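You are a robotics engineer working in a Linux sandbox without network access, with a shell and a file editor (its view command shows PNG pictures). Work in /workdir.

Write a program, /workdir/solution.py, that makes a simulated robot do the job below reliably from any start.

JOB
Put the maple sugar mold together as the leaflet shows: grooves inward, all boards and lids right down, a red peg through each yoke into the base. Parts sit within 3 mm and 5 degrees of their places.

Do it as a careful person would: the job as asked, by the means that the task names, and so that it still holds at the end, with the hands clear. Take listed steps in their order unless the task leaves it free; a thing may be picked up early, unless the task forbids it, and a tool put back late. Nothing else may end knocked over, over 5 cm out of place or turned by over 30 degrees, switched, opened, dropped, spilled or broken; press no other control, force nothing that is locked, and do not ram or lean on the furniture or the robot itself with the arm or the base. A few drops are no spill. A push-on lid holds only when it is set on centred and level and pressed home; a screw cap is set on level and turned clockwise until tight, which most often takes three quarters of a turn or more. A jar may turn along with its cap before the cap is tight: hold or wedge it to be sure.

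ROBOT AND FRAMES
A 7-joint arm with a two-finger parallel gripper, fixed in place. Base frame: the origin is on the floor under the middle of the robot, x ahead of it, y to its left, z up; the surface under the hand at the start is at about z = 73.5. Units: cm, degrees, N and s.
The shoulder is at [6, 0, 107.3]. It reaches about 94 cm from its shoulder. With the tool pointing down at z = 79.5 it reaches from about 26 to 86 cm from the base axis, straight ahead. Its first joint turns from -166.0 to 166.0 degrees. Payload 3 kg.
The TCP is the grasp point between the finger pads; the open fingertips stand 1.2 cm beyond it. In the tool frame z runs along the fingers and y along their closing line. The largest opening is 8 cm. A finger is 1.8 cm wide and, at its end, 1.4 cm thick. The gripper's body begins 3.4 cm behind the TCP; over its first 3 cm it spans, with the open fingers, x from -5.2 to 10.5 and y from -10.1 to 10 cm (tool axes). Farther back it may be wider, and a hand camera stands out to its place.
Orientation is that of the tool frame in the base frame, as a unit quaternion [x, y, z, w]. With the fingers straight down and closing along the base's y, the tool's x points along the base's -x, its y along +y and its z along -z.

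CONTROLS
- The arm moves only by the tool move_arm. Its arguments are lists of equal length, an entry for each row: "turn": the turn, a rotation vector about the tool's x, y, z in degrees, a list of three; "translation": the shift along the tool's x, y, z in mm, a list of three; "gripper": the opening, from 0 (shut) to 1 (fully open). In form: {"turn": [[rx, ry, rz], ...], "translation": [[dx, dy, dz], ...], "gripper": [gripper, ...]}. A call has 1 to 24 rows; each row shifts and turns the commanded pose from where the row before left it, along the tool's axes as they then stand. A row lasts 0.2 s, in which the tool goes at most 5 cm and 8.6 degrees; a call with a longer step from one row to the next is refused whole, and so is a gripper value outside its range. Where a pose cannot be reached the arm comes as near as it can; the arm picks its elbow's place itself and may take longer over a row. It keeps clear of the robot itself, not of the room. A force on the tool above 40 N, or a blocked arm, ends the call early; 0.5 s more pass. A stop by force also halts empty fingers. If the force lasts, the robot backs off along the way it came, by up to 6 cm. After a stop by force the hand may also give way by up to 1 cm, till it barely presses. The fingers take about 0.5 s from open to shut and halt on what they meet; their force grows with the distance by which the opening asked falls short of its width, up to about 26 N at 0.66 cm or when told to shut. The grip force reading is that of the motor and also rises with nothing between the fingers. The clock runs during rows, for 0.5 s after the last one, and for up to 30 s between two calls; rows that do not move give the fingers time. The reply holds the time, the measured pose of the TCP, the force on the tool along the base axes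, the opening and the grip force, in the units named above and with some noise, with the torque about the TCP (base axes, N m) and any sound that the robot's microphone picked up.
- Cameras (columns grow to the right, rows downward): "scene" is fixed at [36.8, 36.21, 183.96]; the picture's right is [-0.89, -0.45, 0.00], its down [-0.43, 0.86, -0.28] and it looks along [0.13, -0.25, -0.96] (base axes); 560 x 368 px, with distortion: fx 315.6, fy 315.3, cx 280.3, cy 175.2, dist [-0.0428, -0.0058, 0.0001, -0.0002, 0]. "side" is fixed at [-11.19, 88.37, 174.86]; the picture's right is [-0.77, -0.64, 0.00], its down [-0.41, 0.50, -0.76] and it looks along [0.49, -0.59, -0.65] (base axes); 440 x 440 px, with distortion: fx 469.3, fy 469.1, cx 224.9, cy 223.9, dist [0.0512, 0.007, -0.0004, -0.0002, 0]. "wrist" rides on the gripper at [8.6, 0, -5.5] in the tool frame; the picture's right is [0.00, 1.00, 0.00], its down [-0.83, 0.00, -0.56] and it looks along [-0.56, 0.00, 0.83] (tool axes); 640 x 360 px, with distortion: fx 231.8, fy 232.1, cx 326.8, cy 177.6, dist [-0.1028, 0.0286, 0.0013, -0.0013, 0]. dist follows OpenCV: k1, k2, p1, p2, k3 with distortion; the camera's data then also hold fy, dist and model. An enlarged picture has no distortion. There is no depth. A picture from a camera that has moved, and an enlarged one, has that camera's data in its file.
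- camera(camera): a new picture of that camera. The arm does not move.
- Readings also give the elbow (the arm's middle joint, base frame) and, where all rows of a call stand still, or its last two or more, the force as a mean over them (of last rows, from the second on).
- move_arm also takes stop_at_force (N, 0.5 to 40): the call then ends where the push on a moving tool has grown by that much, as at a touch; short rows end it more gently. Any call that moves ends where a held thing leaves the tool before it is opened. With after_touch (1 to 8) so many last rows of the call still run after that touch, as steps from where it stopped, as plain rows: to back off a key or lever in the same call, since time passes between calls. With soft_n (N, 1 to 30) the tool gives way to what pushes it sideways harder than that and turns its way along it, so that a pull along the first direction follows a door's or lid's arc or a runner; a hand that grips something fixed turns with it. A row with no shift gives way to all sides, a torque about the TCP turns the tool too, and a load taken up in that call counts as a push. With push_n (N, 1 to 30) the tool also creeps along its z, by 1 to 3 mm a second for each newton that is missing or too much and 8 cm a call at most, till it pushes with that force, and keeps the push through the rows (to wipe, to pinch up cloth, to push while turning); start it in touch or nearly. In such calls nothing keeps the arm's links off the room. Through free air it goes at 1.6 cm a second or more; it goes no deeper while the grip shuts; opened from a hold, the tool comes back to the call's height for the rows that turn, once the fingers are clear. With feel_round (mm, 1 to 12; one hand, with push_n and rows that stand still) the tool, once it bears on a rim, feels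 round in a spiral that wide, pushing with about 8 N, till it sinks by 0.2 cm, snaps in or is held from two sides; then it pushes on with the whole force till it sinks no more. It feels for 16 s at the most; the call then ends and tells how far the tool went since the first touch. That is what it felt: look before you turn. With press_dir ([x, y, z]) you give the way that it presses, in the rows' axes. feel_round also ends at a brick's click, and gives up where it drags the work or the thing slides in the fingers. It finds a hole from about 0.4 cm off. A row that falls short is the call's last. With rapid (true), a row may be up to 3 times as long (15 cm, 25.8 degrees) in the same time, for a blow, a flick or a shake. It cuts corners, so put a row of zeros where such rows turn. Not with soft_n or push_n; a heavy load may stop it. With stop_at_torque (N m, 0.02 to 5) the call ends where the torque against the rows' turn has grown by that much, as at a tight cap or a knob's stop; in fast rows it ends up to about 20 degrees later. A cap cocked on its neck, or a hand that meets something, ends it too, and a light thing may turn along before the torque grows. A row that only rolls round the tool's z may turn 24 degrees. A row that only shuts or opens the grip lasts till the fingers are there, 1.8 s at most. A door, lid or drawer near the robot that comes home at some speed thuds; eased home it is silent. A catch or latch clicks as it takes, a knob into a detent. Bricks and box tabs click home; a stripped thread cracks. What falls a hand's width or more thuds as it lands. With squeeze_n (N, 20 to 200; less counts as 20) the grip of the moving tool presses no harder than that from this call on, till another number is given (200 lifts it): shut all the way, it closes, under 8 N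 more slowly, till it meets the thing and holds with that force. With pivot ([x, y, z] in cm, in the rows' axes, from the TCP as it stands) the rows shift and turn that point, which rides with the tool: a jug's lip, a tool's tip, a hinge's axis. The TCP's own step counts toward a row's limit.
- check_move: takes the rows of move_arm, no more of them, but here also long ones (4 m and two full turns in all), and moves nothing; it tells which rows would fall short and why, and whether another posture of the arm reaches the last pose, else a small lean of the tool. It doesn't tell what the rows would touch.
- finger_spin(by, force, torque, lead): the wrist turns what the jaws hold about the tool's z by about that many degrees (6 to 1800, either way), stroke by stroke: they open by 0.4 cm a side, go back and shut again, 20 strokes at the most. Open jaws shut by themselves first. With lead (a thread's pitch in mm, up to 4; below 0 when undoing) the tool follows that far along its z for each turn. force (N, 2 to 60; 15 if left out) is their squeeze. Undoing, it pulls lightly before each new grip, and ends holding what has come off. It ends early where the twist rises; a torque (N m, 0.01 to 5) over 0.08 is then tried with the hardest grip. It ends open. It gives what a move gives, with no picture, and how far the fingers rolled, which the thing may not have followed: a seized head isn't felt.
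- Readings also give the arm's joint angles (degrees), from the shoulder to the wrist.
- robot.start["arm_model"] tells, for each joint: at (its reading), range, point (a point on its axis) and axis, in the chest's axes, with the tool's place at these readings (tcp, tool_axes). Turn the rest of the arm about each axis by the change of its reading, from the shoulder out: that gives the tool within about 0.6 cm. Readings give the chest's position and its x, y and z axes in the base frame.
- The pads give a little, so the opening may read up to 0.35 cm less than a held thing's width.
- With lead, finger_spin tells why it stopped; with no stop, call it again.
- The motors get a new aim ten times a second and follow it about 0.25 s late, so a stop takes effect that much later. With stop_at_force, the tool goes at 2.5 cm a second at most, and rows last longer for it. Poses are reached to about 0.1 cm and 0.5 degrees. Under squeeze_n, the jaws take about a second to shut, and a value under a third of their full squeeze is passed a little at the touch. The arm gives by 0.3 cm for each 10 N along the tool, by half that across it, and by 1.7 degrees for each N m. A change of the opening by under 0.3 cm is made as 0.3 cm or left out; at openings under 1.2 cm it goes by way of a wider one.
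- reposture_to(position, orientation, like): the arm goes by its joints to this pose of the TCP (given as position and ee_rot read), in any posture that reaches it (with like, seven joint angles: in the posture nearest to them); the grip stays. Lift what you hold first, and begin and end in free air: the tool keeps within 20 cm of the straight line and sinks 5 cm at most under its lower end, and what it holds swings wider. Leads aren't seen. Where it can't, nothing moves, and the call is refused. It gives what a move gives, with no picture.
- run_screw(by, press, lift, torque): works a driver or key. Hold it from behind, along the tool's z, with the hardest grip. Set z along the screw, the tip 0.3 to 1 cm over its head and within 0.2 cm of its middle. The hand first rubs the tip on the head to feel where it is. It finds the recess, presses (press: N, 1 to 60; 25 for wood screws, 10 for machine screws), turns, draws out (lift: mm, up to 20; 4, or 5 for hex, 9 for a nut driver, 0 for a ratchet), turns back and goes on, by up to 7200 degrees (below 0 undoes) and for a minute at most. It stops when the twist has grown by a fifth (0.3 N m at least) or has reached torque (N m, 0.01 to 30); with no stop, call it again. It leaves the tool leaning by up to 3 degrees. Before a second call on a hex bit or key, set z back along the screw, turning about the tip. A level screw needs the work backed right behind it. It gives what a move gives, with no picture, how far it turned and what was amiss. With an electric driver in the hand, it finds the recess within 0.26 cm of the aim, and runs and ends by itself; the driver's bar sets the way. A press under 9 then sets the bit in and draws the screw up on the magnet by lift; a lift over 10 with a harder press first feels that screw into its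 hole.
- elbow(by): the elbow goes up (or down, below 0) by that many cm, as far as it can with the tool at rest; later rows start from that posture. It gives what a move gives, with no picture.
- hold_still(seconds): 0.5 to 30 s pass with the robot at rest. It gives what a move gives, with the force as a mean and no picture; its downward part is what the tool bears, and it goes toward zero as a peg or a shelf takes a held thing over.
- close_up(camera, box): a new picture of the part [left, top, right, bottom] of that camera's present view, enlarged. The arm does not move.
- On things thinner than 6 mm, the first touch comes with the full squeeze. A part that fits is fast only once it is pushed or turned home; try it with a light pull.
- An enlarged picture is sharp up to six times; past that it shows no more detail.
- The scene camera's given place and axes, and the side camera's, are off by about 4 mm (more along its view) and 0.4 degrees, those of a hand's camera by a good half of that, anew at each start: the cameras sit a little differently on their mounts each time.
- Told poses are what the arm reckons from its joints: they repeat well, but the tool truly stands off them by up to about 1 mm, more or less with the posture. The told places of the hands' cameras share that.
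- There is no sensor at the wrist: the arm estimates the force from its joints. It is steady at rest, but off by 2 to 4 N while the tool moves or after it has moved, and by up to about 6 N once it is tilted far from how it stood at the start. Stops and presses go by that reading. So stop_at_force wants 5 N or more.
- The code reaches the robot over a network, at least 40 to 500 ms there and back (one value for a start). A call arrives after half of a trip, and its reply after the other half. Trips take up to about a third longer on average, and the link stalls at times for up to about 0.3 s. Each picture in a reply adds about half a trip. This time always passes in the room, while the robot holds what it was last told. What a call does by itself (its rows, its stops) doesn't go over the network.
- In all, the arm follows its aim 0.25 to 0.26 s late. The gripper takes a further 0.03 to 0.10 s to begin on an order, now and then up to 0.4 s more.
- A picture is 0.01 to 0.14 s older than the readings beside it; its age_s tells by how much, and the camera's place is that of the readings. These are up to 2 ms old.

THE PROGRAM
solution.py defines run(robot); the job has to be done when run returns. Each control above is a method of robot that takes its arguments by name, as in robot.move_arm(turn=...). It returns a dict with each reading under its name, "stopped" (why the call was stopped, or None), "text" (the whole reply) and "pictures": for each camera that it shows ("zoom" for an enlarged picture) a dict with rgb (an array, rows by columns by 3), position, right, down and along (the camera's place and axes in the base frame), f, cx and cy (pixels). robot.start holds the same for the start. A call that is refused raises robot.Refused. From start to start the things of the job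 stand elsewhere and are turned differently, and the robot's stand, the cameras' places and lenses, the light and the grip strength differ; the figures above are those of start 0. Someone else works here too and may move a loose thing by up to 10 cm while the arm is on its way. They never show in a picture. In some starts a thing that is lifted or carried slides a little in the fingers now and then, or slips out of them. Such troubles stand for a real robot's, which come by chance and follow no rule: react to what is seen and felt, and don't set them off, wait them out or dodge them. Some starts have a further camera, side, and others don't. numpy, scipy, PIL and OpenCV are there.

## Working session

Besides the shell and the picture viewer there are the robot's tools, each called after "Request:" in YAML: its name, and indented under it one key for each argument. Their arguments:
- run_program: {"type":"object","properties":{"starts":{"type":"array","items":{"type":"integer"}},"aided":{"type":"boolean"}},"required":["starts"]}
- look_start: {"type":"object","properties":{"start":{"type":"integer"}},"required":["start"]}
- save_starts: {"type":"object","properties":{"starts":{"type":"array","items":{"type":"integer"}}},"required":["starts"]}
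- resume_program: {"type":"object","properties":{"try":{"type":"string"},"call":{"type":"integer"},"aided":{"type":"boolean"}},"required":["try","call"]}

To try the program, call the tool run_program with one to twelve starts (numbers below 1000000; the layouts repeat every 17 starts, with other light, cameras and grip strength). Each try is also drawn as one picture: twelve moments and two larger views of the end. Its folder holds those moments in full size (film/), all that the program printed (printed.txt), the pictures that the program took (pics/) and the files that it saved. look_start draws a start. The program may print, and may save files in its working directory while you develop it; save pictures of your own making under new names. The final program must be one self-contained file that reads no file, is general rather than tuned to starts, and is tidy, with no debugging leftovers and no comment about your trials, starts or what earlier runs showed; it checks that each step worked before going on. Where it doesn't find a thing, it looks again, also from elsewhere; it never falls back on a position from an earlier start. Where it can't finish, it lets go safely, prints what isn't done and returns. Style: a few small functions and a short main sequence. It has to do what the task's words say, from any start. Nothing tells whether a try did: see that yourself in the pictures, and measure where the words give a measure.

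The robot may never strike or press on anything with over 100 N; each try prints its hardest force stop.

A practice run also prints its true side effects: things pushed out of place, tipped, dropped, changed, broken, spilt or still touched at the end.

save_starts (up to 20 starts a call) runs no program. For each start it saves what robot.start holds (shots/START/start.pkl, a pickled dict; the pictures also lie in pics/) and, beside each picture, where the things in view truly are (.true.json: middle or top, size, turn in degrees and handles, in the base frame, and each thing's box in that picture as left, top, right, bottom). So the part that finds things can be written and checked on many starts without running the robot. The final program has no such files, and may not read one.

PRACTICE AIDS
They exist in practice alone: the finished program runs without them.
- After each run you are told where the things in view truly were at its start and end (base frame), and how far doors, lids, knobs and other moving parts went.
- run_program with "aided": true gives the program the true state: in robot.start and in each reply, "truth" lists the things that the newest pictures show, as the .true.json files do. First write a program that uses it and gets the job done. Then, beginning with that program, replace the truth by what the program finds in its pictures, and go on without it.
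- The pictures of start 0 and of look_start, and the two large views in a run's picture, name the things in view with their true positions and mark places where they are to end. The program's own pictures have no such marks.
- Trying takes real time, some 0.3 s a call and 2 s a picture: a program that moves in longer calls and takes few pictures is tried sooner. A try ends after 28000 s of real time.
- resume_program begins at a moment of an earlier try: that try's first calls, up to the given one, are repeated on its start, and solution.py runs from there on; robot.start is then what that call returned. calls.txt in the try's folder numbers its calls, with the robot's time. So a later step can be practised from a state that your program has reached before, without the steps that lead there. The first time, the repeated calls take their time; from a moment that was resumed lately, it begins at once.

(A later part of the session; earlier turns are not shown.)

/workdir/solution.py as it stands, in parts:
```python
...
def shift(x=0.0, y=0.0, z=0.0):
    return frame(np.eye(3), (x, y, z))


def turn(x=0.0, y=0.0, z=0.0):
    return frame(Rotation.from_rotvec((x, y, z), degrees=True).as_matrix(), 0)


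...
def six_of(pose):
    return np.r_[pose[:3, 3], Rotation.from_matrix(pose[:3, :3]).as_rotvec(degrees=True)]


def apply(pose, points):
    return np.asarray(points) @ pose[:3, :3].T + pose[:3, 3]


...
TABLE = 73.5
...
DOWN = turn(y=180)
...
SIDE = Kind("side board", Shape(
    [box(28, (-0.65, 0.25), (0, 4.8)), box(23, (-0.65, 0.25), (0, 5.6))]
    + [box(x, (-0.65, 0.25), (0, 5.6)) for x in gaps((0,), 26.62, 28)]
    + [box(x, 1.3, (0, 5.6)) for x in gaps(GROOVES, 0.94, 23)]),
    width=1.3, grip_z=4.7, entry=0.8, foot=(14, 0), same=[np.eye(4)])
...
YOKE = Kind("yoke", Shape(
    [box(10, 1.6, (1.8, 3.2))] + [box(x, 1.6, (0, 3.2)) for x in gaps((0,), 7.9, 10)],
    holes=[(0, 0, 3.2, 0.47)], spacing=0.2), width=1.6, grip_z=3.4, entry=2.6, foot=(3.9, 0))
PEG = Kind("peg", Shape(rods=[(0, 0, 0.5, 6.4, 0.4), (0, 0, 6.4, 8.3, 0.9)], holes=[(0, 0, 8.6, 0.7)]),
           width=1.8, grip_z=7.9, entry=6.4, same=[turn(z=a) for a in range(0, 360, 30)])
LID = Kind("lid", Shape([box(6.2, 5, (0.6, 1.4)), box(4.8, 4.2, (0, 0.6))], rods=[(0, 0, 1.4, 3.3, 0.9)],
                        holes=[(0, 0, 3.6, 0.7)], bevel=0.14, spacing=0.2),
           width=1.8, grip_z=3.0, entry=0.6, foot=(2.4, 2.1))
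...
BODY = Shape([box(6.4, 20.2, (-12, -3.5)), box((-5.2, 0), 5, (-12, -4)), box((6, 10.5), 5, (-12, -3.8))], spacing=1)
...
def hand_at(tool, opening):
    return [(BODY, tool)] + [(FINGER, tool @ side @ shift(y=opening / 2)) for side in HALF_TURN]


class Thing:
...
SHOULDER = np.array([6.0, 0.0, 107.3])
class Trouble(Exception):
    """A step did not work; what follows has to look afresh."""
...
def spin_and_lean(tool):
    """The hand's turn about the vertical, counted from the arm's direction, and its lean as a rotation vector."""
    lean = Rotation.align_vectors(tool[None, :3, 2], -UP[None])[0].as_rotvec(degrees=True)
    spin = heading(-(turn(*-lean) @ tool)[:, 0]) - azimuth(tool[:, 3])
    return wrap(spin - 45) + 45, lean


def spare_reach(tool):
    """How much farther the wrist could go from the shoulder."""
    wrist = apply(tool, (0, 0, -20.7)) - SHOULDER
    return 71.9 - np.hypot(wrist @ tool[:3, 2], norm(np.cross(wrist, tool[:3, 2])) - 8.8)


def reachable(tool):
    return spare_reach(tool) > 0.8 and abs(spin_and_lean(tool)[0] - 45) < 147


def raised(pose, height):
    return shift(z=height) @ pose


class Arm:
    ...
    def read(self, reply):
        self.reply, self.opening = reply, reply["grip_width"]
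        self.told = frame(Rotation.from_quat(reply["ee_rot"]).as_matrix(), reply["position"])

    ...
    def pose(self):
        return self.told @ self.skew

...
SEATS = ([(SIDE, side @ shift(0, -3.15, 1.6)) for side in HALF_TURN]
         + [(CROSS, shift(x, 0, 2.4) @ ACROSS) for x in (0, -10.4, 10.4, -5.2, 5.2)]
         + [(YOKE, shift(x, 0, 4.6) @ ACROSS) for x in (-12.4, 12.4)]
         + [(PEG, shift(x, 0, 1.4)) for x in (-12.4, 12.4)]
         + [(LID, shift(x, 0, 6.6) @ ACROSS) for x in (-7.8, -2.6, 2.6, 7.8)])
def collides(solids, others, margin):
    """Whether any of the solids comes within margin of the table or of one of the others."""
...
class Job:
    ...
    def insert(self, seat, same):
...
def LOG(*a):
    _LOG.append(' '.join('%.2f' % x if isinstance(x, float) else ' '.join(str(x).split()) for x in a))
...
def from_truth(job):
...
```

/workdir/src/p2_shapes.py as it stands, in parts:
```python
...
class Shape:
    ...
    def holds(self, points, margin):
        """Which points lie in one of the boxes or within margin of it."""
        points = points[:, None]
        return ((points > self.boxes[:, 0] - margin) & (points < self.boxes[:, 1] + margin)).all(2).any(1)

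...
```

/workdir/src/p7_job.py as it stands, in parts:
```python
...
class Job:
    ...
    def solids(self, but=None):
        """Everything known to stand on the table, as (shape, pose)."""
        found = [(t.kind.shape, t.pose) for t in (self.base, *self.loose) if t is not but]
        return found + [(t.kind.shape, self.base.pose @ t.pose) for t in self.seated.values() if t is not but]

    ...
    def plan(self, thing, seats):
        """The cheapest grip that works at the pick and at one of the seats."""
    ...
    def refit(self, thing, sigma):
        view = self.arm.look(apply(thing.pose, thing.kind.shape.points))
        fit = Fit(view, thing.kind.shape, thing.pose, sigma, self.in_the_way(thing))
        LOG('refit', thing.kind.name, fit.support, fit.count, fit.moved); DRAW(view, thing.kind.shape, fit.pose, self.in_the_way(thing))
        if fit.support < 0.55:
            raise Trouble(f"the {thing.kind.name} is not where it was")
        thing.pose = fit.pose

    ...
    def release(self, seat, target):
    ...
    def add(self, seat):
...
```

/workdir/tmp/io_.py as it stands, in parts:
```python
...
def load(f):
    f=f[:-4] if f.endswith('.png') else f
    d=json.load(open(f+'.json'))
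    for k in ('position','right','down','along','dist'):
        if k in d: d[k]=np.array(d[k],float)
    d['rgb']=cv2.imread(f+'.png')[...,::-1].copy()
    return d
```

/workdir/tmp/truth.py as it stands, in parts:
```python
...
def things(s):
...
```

```bash
cd /workdir; cat src/p7_job.py src/p9_main.py tmp/build.sh tmp/debug_head.py tmp/planall.py tmp/ov.py tmp/mont.py tmp/truth.py
```

```text
# ---------------------------------------------------------------- the job

CLEAR = TABLE + 11.5
ON_TABLE = np.array([0.4, 0.4, 0.05, 0.15, 0.15, 2.0])
ACROSS = turn(z=90)
SEATS = ([(SIDE, side @ shift(0, -3.15, 1.6)) for side in HALF_TURN]
         + [(CROSS, shift(x, 0, 2.4) @ ACROSS) for x in (0, -10.4, 10.4, -5.2, 5.2)]
         + [(YOKE, shift(x, 0, 4.6) @ ACROSS) for x in (-12.4, 12.4)]
         + [(PEG, shift(x, 0, 1.4)) for x in (-12.4, 12.4)]
         + [(LID, shift(x, 0, 6.6) @ ACROSS) for x in (-7.8, -2.6, 2.6, 7.8)])


def collides(solids, others, margin):
    """Whether any of the solids comes within margin of the table or of one of the others."""
    for shape, pose in solids:
        if apply(pose, shape.points)[:, 2].min() < TABLE + margin:
            return True
        for other, place in others:
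            if other.holds(apply(inv(place) @ pose, shape.points), margin).any() \
                    or shape.holds(apply(inv(pose) @ place, other.points), margin).any():
                return True
    return False


def grips(kind):
    """Ways to hold a part, as (cost, pose of the tool in the part's frame, the part's lean at the pick)."""
    offsets, rolls = ((0, 2.6, -2.6, 5.2, -5.2, 7.8, -7.8), (0, 5, -5, 10, -10, 15, -15)) if kind is SIDE else ((0,), (0,))
    spins = range(0, 360, 30) if kind in (LID, PEG) else (0, 180)
    for x, roll, spin, lean in itertools.product(offsets, rolls, spins, (0, 10, -10, 20, -20, 28, -28)):
        cost = abs(x) / 6 + (roll / 6) ** 2 + (lean / 14) ** 2 + (0.3 if spin % 90 else 0)
        yield cost, shift(x, 0, kind.grip_z) @ turn(z=spin) @ DOWN @ turn(y=lean), turn(x=roll)


class Job:
    def __init__(self, robot):
        self.arm = Arm(robot)
        self.base, self.loose, self.seated = None, [], {}
        self.held, self.in_hand = None, None

    def solids(self, but=None):
        """Everything known to stand on the table, as (shape, pose)."""
        found = [(t.kind.shape, t.pose) for t in (self.base, *self.loose) if t is not but]
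        return found + [(t.kind.shape, self.base.pose @ t.pose) for t in self.seated.values() if t is not but]

    def carried(self, tool):
        return [(self.held.shape, tool @ self.in_hand)] if self.held else []

    def in_the_way(self, but=None):
        return self.solids(but) + hand_at(self.arm.pose, self.arm.opening) + self.carried(self.arm.pose)

    def go(self, goal):
        """Travel to goal, high enough for the hand and its load to clear everything."""
        lowest = min(apply(pose, shape.points)[:, 2].min() - tool[2, 3] for tool in (self.arm.pose, goal)
                     for shape, pose in hand_at(tool, 2) + self.carried(tool))
        self.arm.travel(self.arm.route(goal, CLEAR - lowest))

    def view_pose(self, place, spin, distance, lean=0):
        tool = turn(z=azimuth(place) + spin) @ DOWN @ turn(y=lean)
        return shift(*place[:3]) @ tool @ shift(*distance * np.array([0.3, 0, -0.95]) - MOUNT[:3, 3])

    def calibrate(self):
        """Find how the wrist camera sits, from several views of the base."""
        broadside = wrap(heading(self.base.pose[:, 1]) - azimuth(self.base.pose[:, 3]) + 10, 180) - 10
        broadside = min(broadside, 15)
        fits = []
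        for spin, lean in ((0, 0), (0, -18), (90, 0), (180, 0), (180, 15)):
            self.go(self.view_pose(apply(self.base.pose, 2.4 * UP), broadside + spin, 23, lean))
            view = self.arm.look(apply(self.base.pose, BASE.shape.points))
            fits.append(Fit(view, BASE.shape, self.base.pose, [0.4, 0.4, 0.3, 0.4, 0.4, 1], self.in_the_way(self.base)))
            LOG('calib', fits[-1].support, fits[-1].moved)
        self.arm.mount = calibrated_mount(fits)
        self.base.pose = view.tool @ self.arm.mount @ inv(view.camera) @ fits[-1].pose
        LOG('mount', six_of(inv(MOUNT) @ self.arm.mount), 'base', six_of(self.base.pose))

    def plan(self, thing, seats):
        """The cheapest grip that works at the pick and at one of the seats."""
        kind, options = thing.kind, []
        others = self.solids(thing)
        for cost, grip, roll in sorted(grips(kind), key=lambda g: g[0]):
            pick = thing.pose @ roll @ grip
            if options and cost > options[0][0] + 1:
                break
            if not reachable(pick) or collides(hand_at(pick, kind.width + 1.4), others, 0.3) \
                    or collides([(BODY, thing.pose @ grip)], [(kind.shape, thing.pose)], 0.1):
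                continue
            for seat, same in itertools.product(seats, kind.same):
                put = self.base.pose @ SEATS[seat][1] @ same @ grip
                if reachable(put) and not collides([(BODY, put)], others, 0.3):
                    wound = sum(((spin_and_lean(p)[0] - 45) / 150) ** 2 for p in (pick, put))
                    options.append((cost + 0.4 * wound, len(options), grip, roll, seat, same))
        if not options:
            raise Trouble(f"no grip reaches the {kind.name}")
        return min(options)[2:]

    def refit(self, thing, sigma):
        view = self.arm.look(apply(thing.pose, thing.kind.shape.points))
        fit = Fit(view, thing.kind.shape, thing.pose, sigma, self.in_the_way(thing))
        LOG('refit', thing.kind.name, fit.support, fit.count, fit.moved); DRAW(view, thing.kind.shape, fit.pose, self.in_the_way(thing))
        if fit.support < 0.55:
            raise Trouble(f"the {thing.kind.name} is not where it was")
        thing.pose = fit.pose

    def pick(self, thing, grip, roll):
        arm, kind = self.arm, thing.kind
        arm.gripper = (kind.width + 1.4) / 8
        self.go(raised(thing.pose @ roll @ grip, 7))
        self.refit(thing, ON_TABLE * (1, 1, 1, 1, 1, kind is not PEG) + 1e-3)
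        level = shift(*thing.pose[:3, 3]) @ turn(z=heading(thing.pose[:, 0]))
        goal = level @ roll @ grip
        arm.move(raised(goal, 3))
        if not arm.move(goal, 0.5, stop_at_force=8):
            raise Trouble(f"the hand met something on the way to the {kind.name}")
        arm.settle(goal, np.zeros((1, 3)), 0.06)
        arm.set_opening(0)
        LOG('grip', arm.opening, arm.reply['finger_force'], arm.reply['wrist_force'])
        if abs(arm.opening - kind.width + 0.05) > 0.25:
            raise Trouble(f"the grip on the {kind.name} failed")
        slip = six_of(inv(arm.pose) @ level @ roll @ grip) * (1, 0, 1, 0, 1, kind is LID)
        self.held, self.in_hand = kind, step(slip) @ inv(grip)
        self.loose.remove(thing)
        arm.move(shift(*(4.5 if kind is PEG else 2) * (level @ roll)[:3, 2]) @ arm.pose, 0.5)

    def measure_hold(self):
        """Where the part sits in the fingers."""
        arm, kind = self.arm, self.held
        if abs(arm.opening - kind.width + 0.05) > 0.25:
            raise Trouble(f"the {kind.name} is lost")
        guess = arm.pose @ self.in_hand
        view = arm.look(apply(guess, kind.shape.points))
        guess, hand = view.tool @ self.in_hand, hand_at(view.tool, arm.opening)
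        fit = Fit(view, kind.shape, guess, [0.25, 0.03, 0.25, 0.4, 3, 3 if kind is LID else 0.3], hand, view.tool)
        pose = fit.steadied([0.05, 0.03, 0.04, 0.3, 0.3, 0.7 if kind is LID else 0.2])
        LOG('hold', fit.support, fit.count, fit.moved, six_of(inv(view.tool) @ pose @ inv(guess) @ view.tool)); DRAW(view, kind.shape, pose, hand)
        if fit.support < 0.5:
            raise Trouble(f"the {kind.name} has shifted in the fingers")
        self.in_hand = inv(view.tool) @ pose

    def measure_mold(self, seat):
        """Where the base is, and where the parts that form this seat stand on it."""
        kind, nominal = SEATS[seat]
        near = norm(BASE.shape.points[:, 0:1] - nominal[0, 3], axis=1) < (99 if kind is SIDE else 8)
        region = np.r_[BASE.shape.points[near], BASE.shape.points[near] * (1, 0.6, 3)]
        view = self.arm.look(apply(self.base.pose, region))
        fit = Fit(view, BASE.shape, self.base.pose, [0.25, 0.25, 0.06, 0.15, 0.15, 0.8], self.in_the_way(self.base))
        LOG('base', fit.support, fit.count, fit.moved); DRAW(view, BASE.shape, fit.pose, self.in_the_way(self.base))
        if fit.support < 0.55:
            raise Trouble("the base is not where it was")
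        self.base.pose = fit.pose
        for index, part in self.seated.items():
            if part.kind in {SIDE: (), CROSS: (SIDE,), YOKE: (SIDE,), PEG: (YOKE,), LID: (SIDE, CROSS)}[kind]:
                sigma = {SIDE: [0.07, 0.06, 0.02, 0.7, 0.05, 0.15], CROSS: [0.06, 0.06, 0.02, 0.5, 0.2, 0.8],
                         YOKE: [0.1, 0.1, 0.03, 0.3, 0.3, 1]}[part.kind]
                fit = Fit(view, part.kind.shape, self.base.pose @ SEATS[index][1], sigma, self.in_the_way(part))
                if fit.support > 0.5:
                    part.pose = inv(self.base.pose) @ fit.pose
                    LOG('  part', index, fit.support, fit.count, fit.moved); DRAW(view, part.kind.shape, fit.pose, self.in_the_way(part))

    def seat_pose(self, seat):
        """The seat in the base's frame, following the parts that form it."""
        kind, nominal = SEATS[seat]
        x = nominal[0, 3]
        if kind is SIDE:
            return nominal

        def follow(index, point):
            return apply(self.seated[index].pose @ inv(SEATS[index][1]), point)

        if kind is PEG:
            return shift(*(follow(7 + (x > 0), (x, 0, 7.8)) - (x, 0, 7.8)) * (1, 1, 0)) @ nominal
        right, left = follow(0, (x, -2.9, 7.2)), follow(1, (x, 2.9, 7.2))
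        middle, angle = (right + left) / 2, heading(left - right) - 90
        if kind is LID:
            walls = [i for i in self.seated if SEATS[i][0] is CROSS and abs(SEATS[i][1][0, 3] - x) < 3]
            middle[0], angle = np.mean([follow(i, (x, 0, 7.2))[0] for i in walls]), angle / 2
        return shift(middle[0], middle[1], 0) @ turn(z=angle) @ shift(-x) @ nominal

    def insert(self, seat, same):
        arm, kind = self.arm, self.held
        nominal = self.base.pose @ SEATS[seat][1] @ same @ inv(self.in_hand)
        lookout = raised(nominal, kind.entry + (11 if kind is SIDE else 2.5))
        self.go(lookout @ shift(4 * (kind is SIDE)))
        for attempt in range(4):
            self.measure_hold()
            self.measure_mold(seat)
            target = self.base.pose @ self.seat_pose(seat) @ same
            for hop in range(3):
                offset = shift(*RANDOM.normal(size=2) * 0.03 * (hop > 0) * (1 + attempt))
                if self.lower_into(target @ offset):
                    return target
            arm.move(lookout @ shift(4 * (kind is SIDE)))
        raise Trouble(f"the {kind.name} does not go in")

    def lower_into(self, target):
        """Lower the held part into its seat. True if it went right down."""
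        arm, kind = self.arm, self.held
        marks = apply(self.in_hand, np.array([(1, 1, 0), (-1, -1, 0)]) * (*kind.foot, 0))
        above = raised(target, kind.entry + 0.15) @ inv(self.in_hand)
        if arm.pose[2, 3] > above[2, 3] + 1:
            arm.move(raised(above, 0.6))
        arm.settle(above, marks, 0.035)
        depth = kind.entry + 0.15
        if kind is YOKE:
            depth -= 0.45
        arm.move(raised(arm.pose, -0.5), 0.1, stop_at_force=6)
        LOG('enter', (apply(inv(target) @ arm.pose, marks) * 10).round(1).tolist(), arm.reply['wrist_force'])
        if not arm.reply['stopped']:
            arm.move(raised(arm.pose, -(arm.pose @ self.in_hand - target)[2, 3] - (0.3 if kind is not YOKE else -0.3)), 0.2, stop_at_force=7)
        gap = (arm.pose @ self.in_hand - target)[2, 3]
        LOG('down', (apply(inv(target) @ arm.pose, marks) * 10).round(1).tolist(), arm.reply['wrist_force'], arm.reply['wrist_torque'])
        if gap < (0.45 if kind is YOKE else 0.15):
            return True
        arm.move(raised(arm.pose, above[2, 3] - arm.pose[2, 3]), 0.5)
        return False

    def release(self, seat, target):
        arm, kind = self.arm, self.held
        arm.set_opening(kind.width + 1.0)
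        self.held, self.seated[seat] = None, Thing(kind, inv(self.base.pose) @ target)
        arm.move(raised(arm.pose, 6), 1)
        view = arm.look(apply(target, kind.shape.points))
        fit = Fit(view, kind.shape, target, [0.15, 0.15, 0.15, 1, 1, 1], self.in_the_way(self.seated[seat]))
        LOG('check', fit.support, fit.count, fit.moved); DRAW(view, kind.shape, fit.pose, self.in_the_way(self.seated[seat]))

    def add(self, seat):
        kind = SEATS[seat][0]
        thing = min((t for t in self.loose if t.kind is kind), key=lambda t: norm(t.pose[:3, 3] - SHOULDER))
        seats = [s for s in (0, 1) if s not in self.seated] if kind is SIDE else [seat]
        grip, roll, seat, same = self.plan(thing, seats)
        LOG('=== add', seat, kind.name, six_of(thing.pose), 'grip', six_of(grip @ DOWN), six_of(roll)[3], 'reach', spare_reach(thing.pose @ roll @ grip), self.arm.reply['clock'])
        self.pick(thing, grip, roll)
        self.release(seat, self.insert(seat, same))


def from_truth(job):
    names = {'sugar mold base': (BASE, 0), 'grooved side board': (SIDE, 0), 'cross board': (CROSS, 90), 'dark yoke': (YOKE, 90), 'red peg': (PEG, 0), 'press lid': (LID, 90)}
    job.loose = []
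    for t in job.arm.robot.start['truth']:
        k, a = names[t['name']]
        th = Thing(k, shift(*t['centre'][:2], t['foot_top_z'][0]) @ turn(z=t['yaw'] + a))
        if k is BASE: job.base = th
        else: job.loose.append(th)
    a, b = [t for t in job.loose if t.kind is SIDE]
    for u, v in ((a, b), (b, a)):
        if apply(inv(u.pose), v.pose[:3, 3])[1] < 0: u.pose = u.pose @ turn(z=180); LOG('flipped')
    for k, r, z in ((SIDE, SIDE_RACK, 0), (CROSS, CROSS_RACK, 0), (PEG, PEG_BLOCK, 90)):
        L = [t for t in job.loose if t.kind is k]
        job.loose.append(Thing(r, shift(*np.mean([t.pose[:2, 3] for t in L], 0), TABLE) @ turn(z=heading(L[0].pose[:, 0]) + z)))


def run(robot):
    job = Job(robot)
    from_truth(job)
    try:
        for az in (-35, 0, 35):
            job.go(shift(*SHOULDER[:2], 112) @ turn(z=az) @ shift(52) @ DOWN @ turn(y=12))
            job.arm.look()
        job.calibrate()
        for seat in range(len(SEATS)):
            job.add(seat)
    except Trouble as e:
        LOG('TROUBLE', e); print('TROUBLE', e)
        robot.camera(camera='scene'); job.arm.look()
    finally:
        FLUSH()
cd /workdir; cat src/p[1-8]*.py tmp/debug_head.py src/p9*.py > solution.py; python3 -c "import solution"

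_LOG, _PICS = [], []
np.set_printoptions(precision=2, suppress=True, linewidth=200)
def LOG(*a):
    _LOG.append(' '.join('%.2f' % x if isinstance(x, float) else ' '.join(str(x).split()) for x in a))
def DRAW(view, shape, pose, others):
    if not _PICS or _PICS[-1][0] is not view:
        _PICS.append((view, np.clip(view.rgb[..., ::-1] * 1.4, 0, 255).astype(np.uint8)))
    _LOG[-1] += ' #%d' % (len(_PICS) - 1)
    for u in view.pixels(visible_edges(view, shape, pose, others)[0]):
        cv2.circle(_PICS[-1][1], tuple(int(x) for x in u * 16), 9, (0, 255, 0), -1, cv2.LINE_AA, 4)
def FLUSH():
    open('log.txt', 'w').write('\n'.join(_LOG) + '\n')
    import pickle
    pickle.dump([cv2.imencode('.jpg', im)[1] for _, im in _PICS], open('overlays.pkl', 'wb'))

import sys,time,pickle; sys.path.insert(0,'/workdir')
from solution import *
from truth import things
class R: pass
for s in range(17):
    r=R(); r.start=pickle.load(open(f'/workdir/shots/{s}/start.pkl','rb')); r.start['truth']=sum(things(s).values(),[])
    job=Job(r); from_truth(job); o=[]; t0=time.time()
    for seat in range(len(SEATS)):
        kind=SEATS[seat][0]
        thing=min((t for t in job.loose if t.kind is kind), key=lambda t: norm(t.pose[:3, 3] - SHOULDER))
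        seats=[s for s in (0, 1) if s not in job.seated] if kind is SIDE else [seat]
        try:
            grip,roll,seat,same=job.plan(thing,seats)
            lean=np.degrees(np.arccos(-grip[2,2]))
            if lean>1 or abs(grip[0,3])>.1 or abs(six_of(roll)[3])>1: o.append((kind.name[:4],float(grip[0,3]),round(lean),round(six_of(roll)[3])))
        except Trouble as e: o.append(str(e)); seat=seats[0]
        job.loose.remove(thing); job.seated[seat]=Thing(kind,SEATS[seat][1])
    print(s,o,round(time.time()-t0,1))
import sys,pickle,cv2,glob
from mont import mont
d=sorted(glob.glob('/workdir/runs/*'+sys.argv[1]))[-1]
L=pickle.load(open(d+'/overlays.pkl','rb')); ims=[]
for a in sys.argv[2:]:
    if a.lstrip('-').isdigit():
        im=cv2.imdecode(L[int(a)],1); cv2.putText(im,a,(3,14),0,0.5,(0,255,255),1); ims.append(im)
    else: ims.append(sorted(glob.glob(d+'/pics/*'+a.split(':')[0]+'*.png'))[int(a.split(':')[1]) if ':' in a else -1])
mont('/workdir/tmp/a.png',ims,2 if len(ims)>1 else 1)
import cv2,sys,numpy as np
def mont(out,files,cols,w=640,h=360,rot=False,gain=1.0):
    s=[]
    for f in files:
        im=cv2.imread(f) if isinstance(f,str) else f
        if rot: im=im[::-1,::-1]
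        k=min(w/im.shape[1],h/im.shape[0]); im=cv2.resize(im,None,fx=k,fy=k,interpolation=cv2.INTER_CUBIC)
        c=np.zeros((h,w,3),np.uint8); c[:im.shape[0],:im.shape[1]]=np.clip(im[:h,:w]*gain,0,255)
        if isinstance(f,str): cv2.putText(c,f.split('/')[-1][:-4],(3,14),0,0.5,(0,255,255),1)
        s.append(c)
    while len(s)%cols: s.append(s[0]*0)
    cv2.imwrite(out,np.vstack([np.hstack(s[i:i+cols]) for i in range(0,len(s),cols)]))
import json,pickle,numpy as np,collections
def things(s):
    T={}
    for c in ['scene','side','wrist']:
        try:
            for t in json.load(open(f'/workdir/shots/{s}/pics/000_{c}.true.json'))['things']:
                T[(t['name'],tuple(t['centre']))]=t
        except FileNotFoundError: pass
    g=collections.defaultdict(list)
    for t in T.values(): g[t['name']].append(t)
    return g
```

View /workdir/start0/pics/000_scene.png

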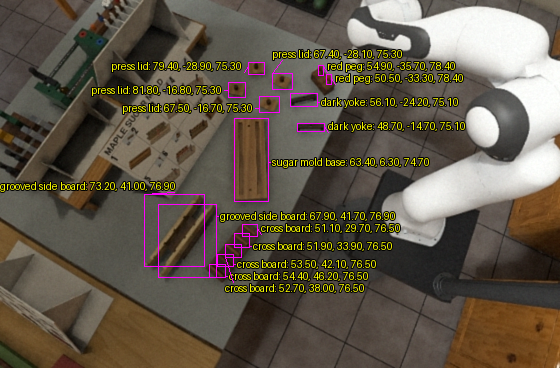

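```bash
cd /workdir/tmp; cat > dbg1.py <<'E'
import sys,time,pickle; sys.path.insert(0,'/workdir')
from solution import *
from truth import things
class R: pass
for s in (0,1,3,4,8,10,12,13,16):
    r=R(); r.start=pickle.load(open(f'/workdir/shots/{s}/start.pkl','rb')); r.start['truth']=sum(things(s).values(),[])
    job=Job(r); from_truth(job)
    for seat in range(7):
        kind=SEATS[seat][0]
        thing=min((t for t in job.loose if t.kind is kind), key=lambda t: norm(t.pose[:3, 3] - SHOULDER))
        job.loose.remove(thing); job.seated[seat]=Thing(kind,SEATS[seat][1])
    for y in [t for t in job.loose if t.kind is YOKE]:
        pick=y.pose@shift(0,0,YOKE.grip_z)@DOWN
        for sp in (0,180):
            p=pick@turn(z=sp)
            hit=[t.kind.name for t in [job.base,*job.loose] if t is not y and collides(hand_at(p,3),[(t.kind.shape,t.pose)],0.3)]+['seat%d'%i for i,t in job.seated.items() if collides(hand_at(p,3),[(t.kind.shape,job.base.pose@t.pose)],0.3)]
            print(s,six_of(y.pose)[:3],sp,reachable(p),round(spin_and_lean(p)[0]),hit,[np.round(apply(inv(p),t.pose[:3,3]),1) for t in job.loose if t.kind.name in hit])
E
python3 dbg1.py
```

```text
0 [ 48.7 -14.7  73.5] 0 True 46 [] []
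0 [ 48.7 -14.7  73.5] 180 False -134 [] []
0 [ 56.1 -24.2  73.5] 0 True 67 ['peg'] [array([10.2, -3.2,  2.8]), array([ 8.5, -7.9,  2.8])]
0 [ 56.1 -24.2  73.5] 180 False -113 [] []
1 [55.3 -6.7 73.5] 0 True -19 ['seat0'] []
1 [55.3 -6.7 73.5] 180 True 161 ['seat0'] []
1 [ 49.3 -18.9  73.5] 0 True 29 ['peg'] [array([-3.8, -8.4,  2.8]), array([-8.6, -6.9,  2.8])]
1 [ 49.3 -18.9  73.5] 180 False 209 ['peg'] [array([3.8, 8.4, 2.8]), array([8.6, 6.9, 2.8])]
3 [ 29.3 -27.8  73.5] 0 True -92 [] []
3 [ 29.3 -27.8  73.5] 180 True 88 [] []
3 [ 25.  -37.   73.5] 0 True 7 ['peg'] [array([-4. , -8.2,  2.8]), array([-8.2, -5.7,  2.8])]
3 [ 25.  -37.   73.5] 180 True 187 ['peg'] [array([4. , 8.2, 2.8]), array([8.2, 5.7, 2.8])]
4 [46.3  3.3 73.5] 0 True -22 ['seat0'] []
4 [46.3  3.3 73.5] 180 True 158 ['seat0'] []
4 [48.  -6.6 73.5] 0 True -59 [] []
4 [48.  -6.6 73.5] 180 True 121 [] []
8 [43.3 26.8 73.5] 0 True 166 ['seat0'] []
8 [43.3 26.8 73.5] 180 True -14 ['seat0'] []
8 [47.8 20.3 73.5] 0 True 1 [] []
8 [47.8 20.3 73.5] 180 True 181 [] []
10 [50.2 -4.8 73.5] 0 True 14 ['seat1'] []
10 [50.2 -4.8 73.5] 180 False 194 ['seat1'] []
10 [ 51.8 -16.9  73.5] 0 True -12 [] []
10 [ 51.8 -16.9  73.5] 180 True 168 [] []
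12 [44.8 -2.1 73.5] 0 True -53 ['seat0', 'seat6'] []
12 [44.8 -2.1 73.5] 180 True 127 ['seat0', 'seat6'] []
12 [ 48.1 -25.5  73.5] 0 True 62 ['peg'] [array([ 4.9, -6.3,  2.8]), array([  2.7, -10.7,   2.8])]
12 [ 48.1 -25.5  73.5] 180 False -118 ['peg'] [array([-4.9,  6.3,  2.8]), array([-2.7, 10.7,  2.8])]
13 [ 51.9 -10.3  73.5] 0 False 198 ['seat0', 'seat3'] []
13 [ 51.9 -10.3  73.5] 180 True 18 ['seat0', 'seat3'] []
13 [ 48.9 -19.1  73.5] 0 True 3 [] []
13 [ 48.9 -19.1  73.5] 180 True 183 [] []
16 [44.9  0.9 73.5] 0 True 57 [] []
16 [44.9  0.9 73.5] 180 False -123 [] []
16 [42.4 -9.9 73.5] 0 False 206 ['peg'] [array([-2.4, 10.7,  2.8]), array([ 1.2, 14.1,  2.8])]
16 [42.4 -9.9 73.5] 180 True 26 ['peg'] [array([  2.4, -10.7,   2.8]), array([ -1.2, -14.1,   2.8])]
```

```bash
cd /workdir && python3 - <<'E'
import re
p='src/p7_job.py'; s=open(p).read()
a=s.index('def collides'); b=s.index('class Job:')
s=s[:a]+'''def collides(solids, others, margin):
    """Whether any of the solids comes within margin of the table or of one of the others."""
    for shape, pose in solids:
        points = apply(pose, shape.points)
        low, high = points.min(0) - margin, points.max(0) + margin
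        if low[2] < TABLE:
            return True
        for other, place in others:
            theirs = apply(place, other.points)
            if (theirs.max(0) > low).all() and (theirs.min(0) < high).all() and (
                    other.holds(apply(inv(place), points), margin).any()
                    or shape.holds(apply(inv(pose), theirs), margin).any()):
                return True
    return False


def grips(kind):
    """Ways to hold a part, as (cost, pose of the tool in the part's frame, the part's lean at the pick)."""
    offsets = {SIDE: (0, 2.6, -2.6, 5.2, -5.2, 7.8, -7.8), YOKE: (0, 2, -2, 3.5, -3.5)}.get(kind, (0,))
    rolls = (0, 5, -5, 10, -10, 15, -15) if kind in (SIDE, YOKE) else (0,)
    spins = range(0, 360, 30) if kind in (LID, PEG) else (0, 180)
    for x, roll, spin, lean in itertools.product(offsets, rolls, spins, (0, 10, -10, 20, -20, 28, -28)):
        cost = abs(x) / 5 + (roll / 7) ** 2 + (lean / 14) ** 2 + (0.3 if spin % 90 else 0)
        height = kind.grip_z + (0.01 * abs(lean) if kind is YOKE else 0)
        yield cost, shift(x, 0, height) @ turn(z=spin) @ DOWN @ turn(y=lean), turn(x=roll)


'''+s[b:]
a=s.index('    def plan('); b=s.index('    def refit(')
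s=s[:a]+'''    def plan(self, seats):
        """The part, grip and seat that go together at the least cost."""
        kind, options = SEATS[seats[0]][0], []
        for cost, grip, roll in sorted(grips(kind), key=lambda g: g[0]):
            if options and cost > min(options)[0]:
                break
            if collides([(BODY, raised(grip, 100))], [(kind.shape, shift(z=100))], 0.1):
                continue
            for thing in (t for t in self.loose if t.kind is kind):
                pick, others = thing.pose @ roll @ grip, self.solids(thing)
                if not reachable(pick) or collides(hand_at(pick, kind.width + 1.4), others, 0.3):
                    continue
                for seat, same in itertools.product(seats, kind.same):
                    put = self.base.pose @ SEATS[seat][1] @ same @ grip
                    if reachable(put) and not collides(hand_at(raised(put, 0.8), kind.width + 1), others, 0.2):
                        wound = sum(((spin_and_lean(p)[0] - 45) / 150) ** 2 for p in (pick, put))
                        options.append((cost + 0.4 * wound, len(options), thing, grip, roll, seat, same))
        if not options:
            raise Trouble(f"no grip reaches a {kind.name}")
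        return min(options)[2:]

'''+s[b:]
a=s.index('    def add(')
s=s[:a]+'''    def add(self, seats):
        thing, grip, roll, seat, same = self.plan(seats)
        LOG('=== add', seat, thing.kind.name, six_of(thing.pose), 'grip', six_of(grip @ DOWN), six_of(roll)[3], 'reach', spare_reach(thing.pose @ roll @ grip), self.arm.reply['clock'])
        self.pick(thing, grip, roll)
        self.release(seat, self.insert(seat, same))

    def open_seats(self):
        """The empty seats of the first step that is not complete."""
        empty = [seat for seat in range(len(SEATS)) if seat not in self.seated]
        return [seat for seat in empty if SEATS[seat][0] is SEATS[empty[0]][0]]


'''
open(p,'w').write(s)
p='src/p9_main.py'; s=open(p).read()
s=s.replace('''        for seat in range(len(SEATS)):
            job.add(seat)''','''        while job.open_seats():
            job.add(job.open_seats())''')
open(p,'w').write(s)
p='src/p2_shapes.py'; s=open(p).read()
s=s.replace('''        points = points[:, None]
        return ((points > self.boxes[:, 0] - margin) & (points < self.boxes[:, 1] + margin)).all(2).any(1)''','''        inside = ((points[:, None] > self.boxes[:, 0] - margin) & (points[:, None] < self.boxes[:, 1] + margin)).all(2).any(1)
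        for x, y, z0, z1, radius in self.rods:
            inside |= (norm(points[:, :2] - (x, y), axis=1) < radius + margin) & (abs(points[:, 2] - (z0 + z1) / 2) < (z1 - z0) / 2 + 0.3 + margin)
        return inside''')
open(p,'w').write(s)
E
cat > tmp/planall.py <<'E'
import sys,time,pickle; sys.path.insert(0,'/workdir')
from solution import *
from truth import things
class R: pass
for s in range(17):
    r=R(); r.start=pickle.load(open(f'/workdir/shots/{s}/start.pkl','rb')); r.start['truth']=sum(things(s).values(),[])
    job=Job(r); from_truth(job); o=[]; t0=time.time()
    while job.open_seats():
        try:
            thing,grip,roll,seat,same=job.plan(job.open_seats()); kind=thing.kind
            lean=np.degrees(np.arccos(-grip[2,2]))
            if lean>1 or abs(grip[0,3])>.1 or abs(six_of(roll)[3])>1: o.append((kind.name[:4],float(grip[0,3]),round(lean),round(six_of(roll)[3])))
        except Trouble as e: o.append(str(e)); break
        job.loose.remove(thing); job.seated[seat]=Thing(kind,SEATS[seat][1])
    print(s,o,round(time.time()-t0,1))
E
bash tmp/build.sh; cd tmp; python3 planall.py
```

```text
0 [('yoke', 2.0, 0, 0)] 1.4
1 [('side', 0.0, 0, -5), ('yoke', -2.0, 0, 0), ('yoke', 2.0, 0, 0)] 1.7
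2 [('side', 2.6, 10, 5), ('side', -7.8, 20, -15)] 2.0
3 [('side', 0.0, 0, -5), ('yoke', -2.0, 0, 0)] 1.2
4 [('side', 0.0, 0, 5), ('side', -7.8, 10, -5), ('yoke', 0.0, 0, 5)] 1.7
5 [('side', 0.0, 10, -5), ('lid', 0.0, 20, 0)] 1.5
6 [('side', 0.0, 10, -5)] 1.7
7 [('side', 5.2, 10, 5), ('side', -7.8, 10, -15), ('lid', 0.0, 28, 0)] 1.4
8 [('side', -2.6, 10, -5), ('yoke', 0.0, 0, -5)] 1.6
9 [('side', 0.0, 10, 0)] 1.7
10 [('yoke', 0.0, 0, 5)] 1.7
11 [('lid', 0.0, 10, 0)] 1.2
12 [('yoke', 2.0, 0, 0), ('yoke', 0.0, 0, 5)] 1.6
13 [('yoke', 0.0, 0, -5)] 1.7
14 [('side', 0.0, 10, 0)] 1.6
15 [('side', 0.0, 0, -5)] 1.7
16 [('yoke', -2.0, 0, 0)] 1.6
```

Request:
run_program:
  starts: [0]
  aided: true

```text
start 0: the program ran to its end; ended at 519 s after 404 calls; force stops 0; side effects: mould yoke2 is still touched; picture: runs/009_start0/film.png
truly, at the start (base frame, cm): sugar mold base middle [63.4, 6.3, 74.7], turned 119.0 degrees; grooved side board middle [73.2, 41.0, 76.9], turned -97.0 degrees; grooved side board middle [67.9, 41.7, 76.9], turned 83.0 degrees; cross board middle [54.4, 46.2, 76.5], turned -101.0 degrees; cross board middle [53.5, 42.1, 76.5], turned -101.0 degrees; cross board middle [52.7, 38.0, 76.5], turned -101.0 degrees; cross board middle [51.9, 33.9, 76.5], turned -101.0 degrees; cross board middle [51.1, 29.7, 76.5], turned -101.0 degrees; dark yoke middle [48.7, -14.7, 75.1], turned -63.0 degrees; red peg middle [50.5, -33.3, 78.4], turned -119.0 degrees; dark yoke middle [56.1, -24.2, 75.1], turned -49.0 degrees; red peg middle [54.9, -35.7, 78.4], turned -119.0 degrees; press lid middle [67.5, -16.7, 75.3], turned -88.0 degrees; press lid middle [67.4, -28.1, 75.3], turned -91.0 degrees; press lid middle [81.8, -16.8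, 75.3], turned -75.0 degrees; press lid middle [79.4, -28.9, 75.3], turned -57.0 degrees
truly, at the end (base frame, cm): sugar mold base middle [63.4, 6.4, 74.7], turned 119.0 degrees; grooved side board middle [66.1, 8.0, 77.9], turned -60.0 degrees; grooved side board middle [60.6, 4.8, 77.9], turned 119.0 degrees; cross board middle [68.4, -2.7, 78.3], turned 120.0 degrees; cross board middle [65.8, 1.8, 78.3], turned 120.0 degrees; cross board middle [63.3, 6.3, 78.3], turned 120.0 degrees; cross board middle [60.7, 10.9, 78.3], turned 120.0 degrees; cross board middle [58.2, 15.5, 78.3], turned -61.0 degrees; dark yoke middle [69.4, -4.3, 79.7], turned -60.0 degrees; red peg middle [50.5, -33.3, 78.4], turned -119.0 degrees; dark yoke middle [57.2, 17.0, 85.0], turned -60.0 degrees; red peg middle [54.9, -35.7, 78.4], turned -119.0 degrees; press lid middle [67.5, -16.7, 75.3], turned -88.0 degrees; press lid middle [67.4, -28.1, 75.3], turned -91.0 degrees; press lid middle [81.8, -16.8, 75.3], turned -75.0 degrees; press lid middle [79.4, -28.9, 75.3], turned -57.0 degrees
TROUBLE the yoke does not go in
```

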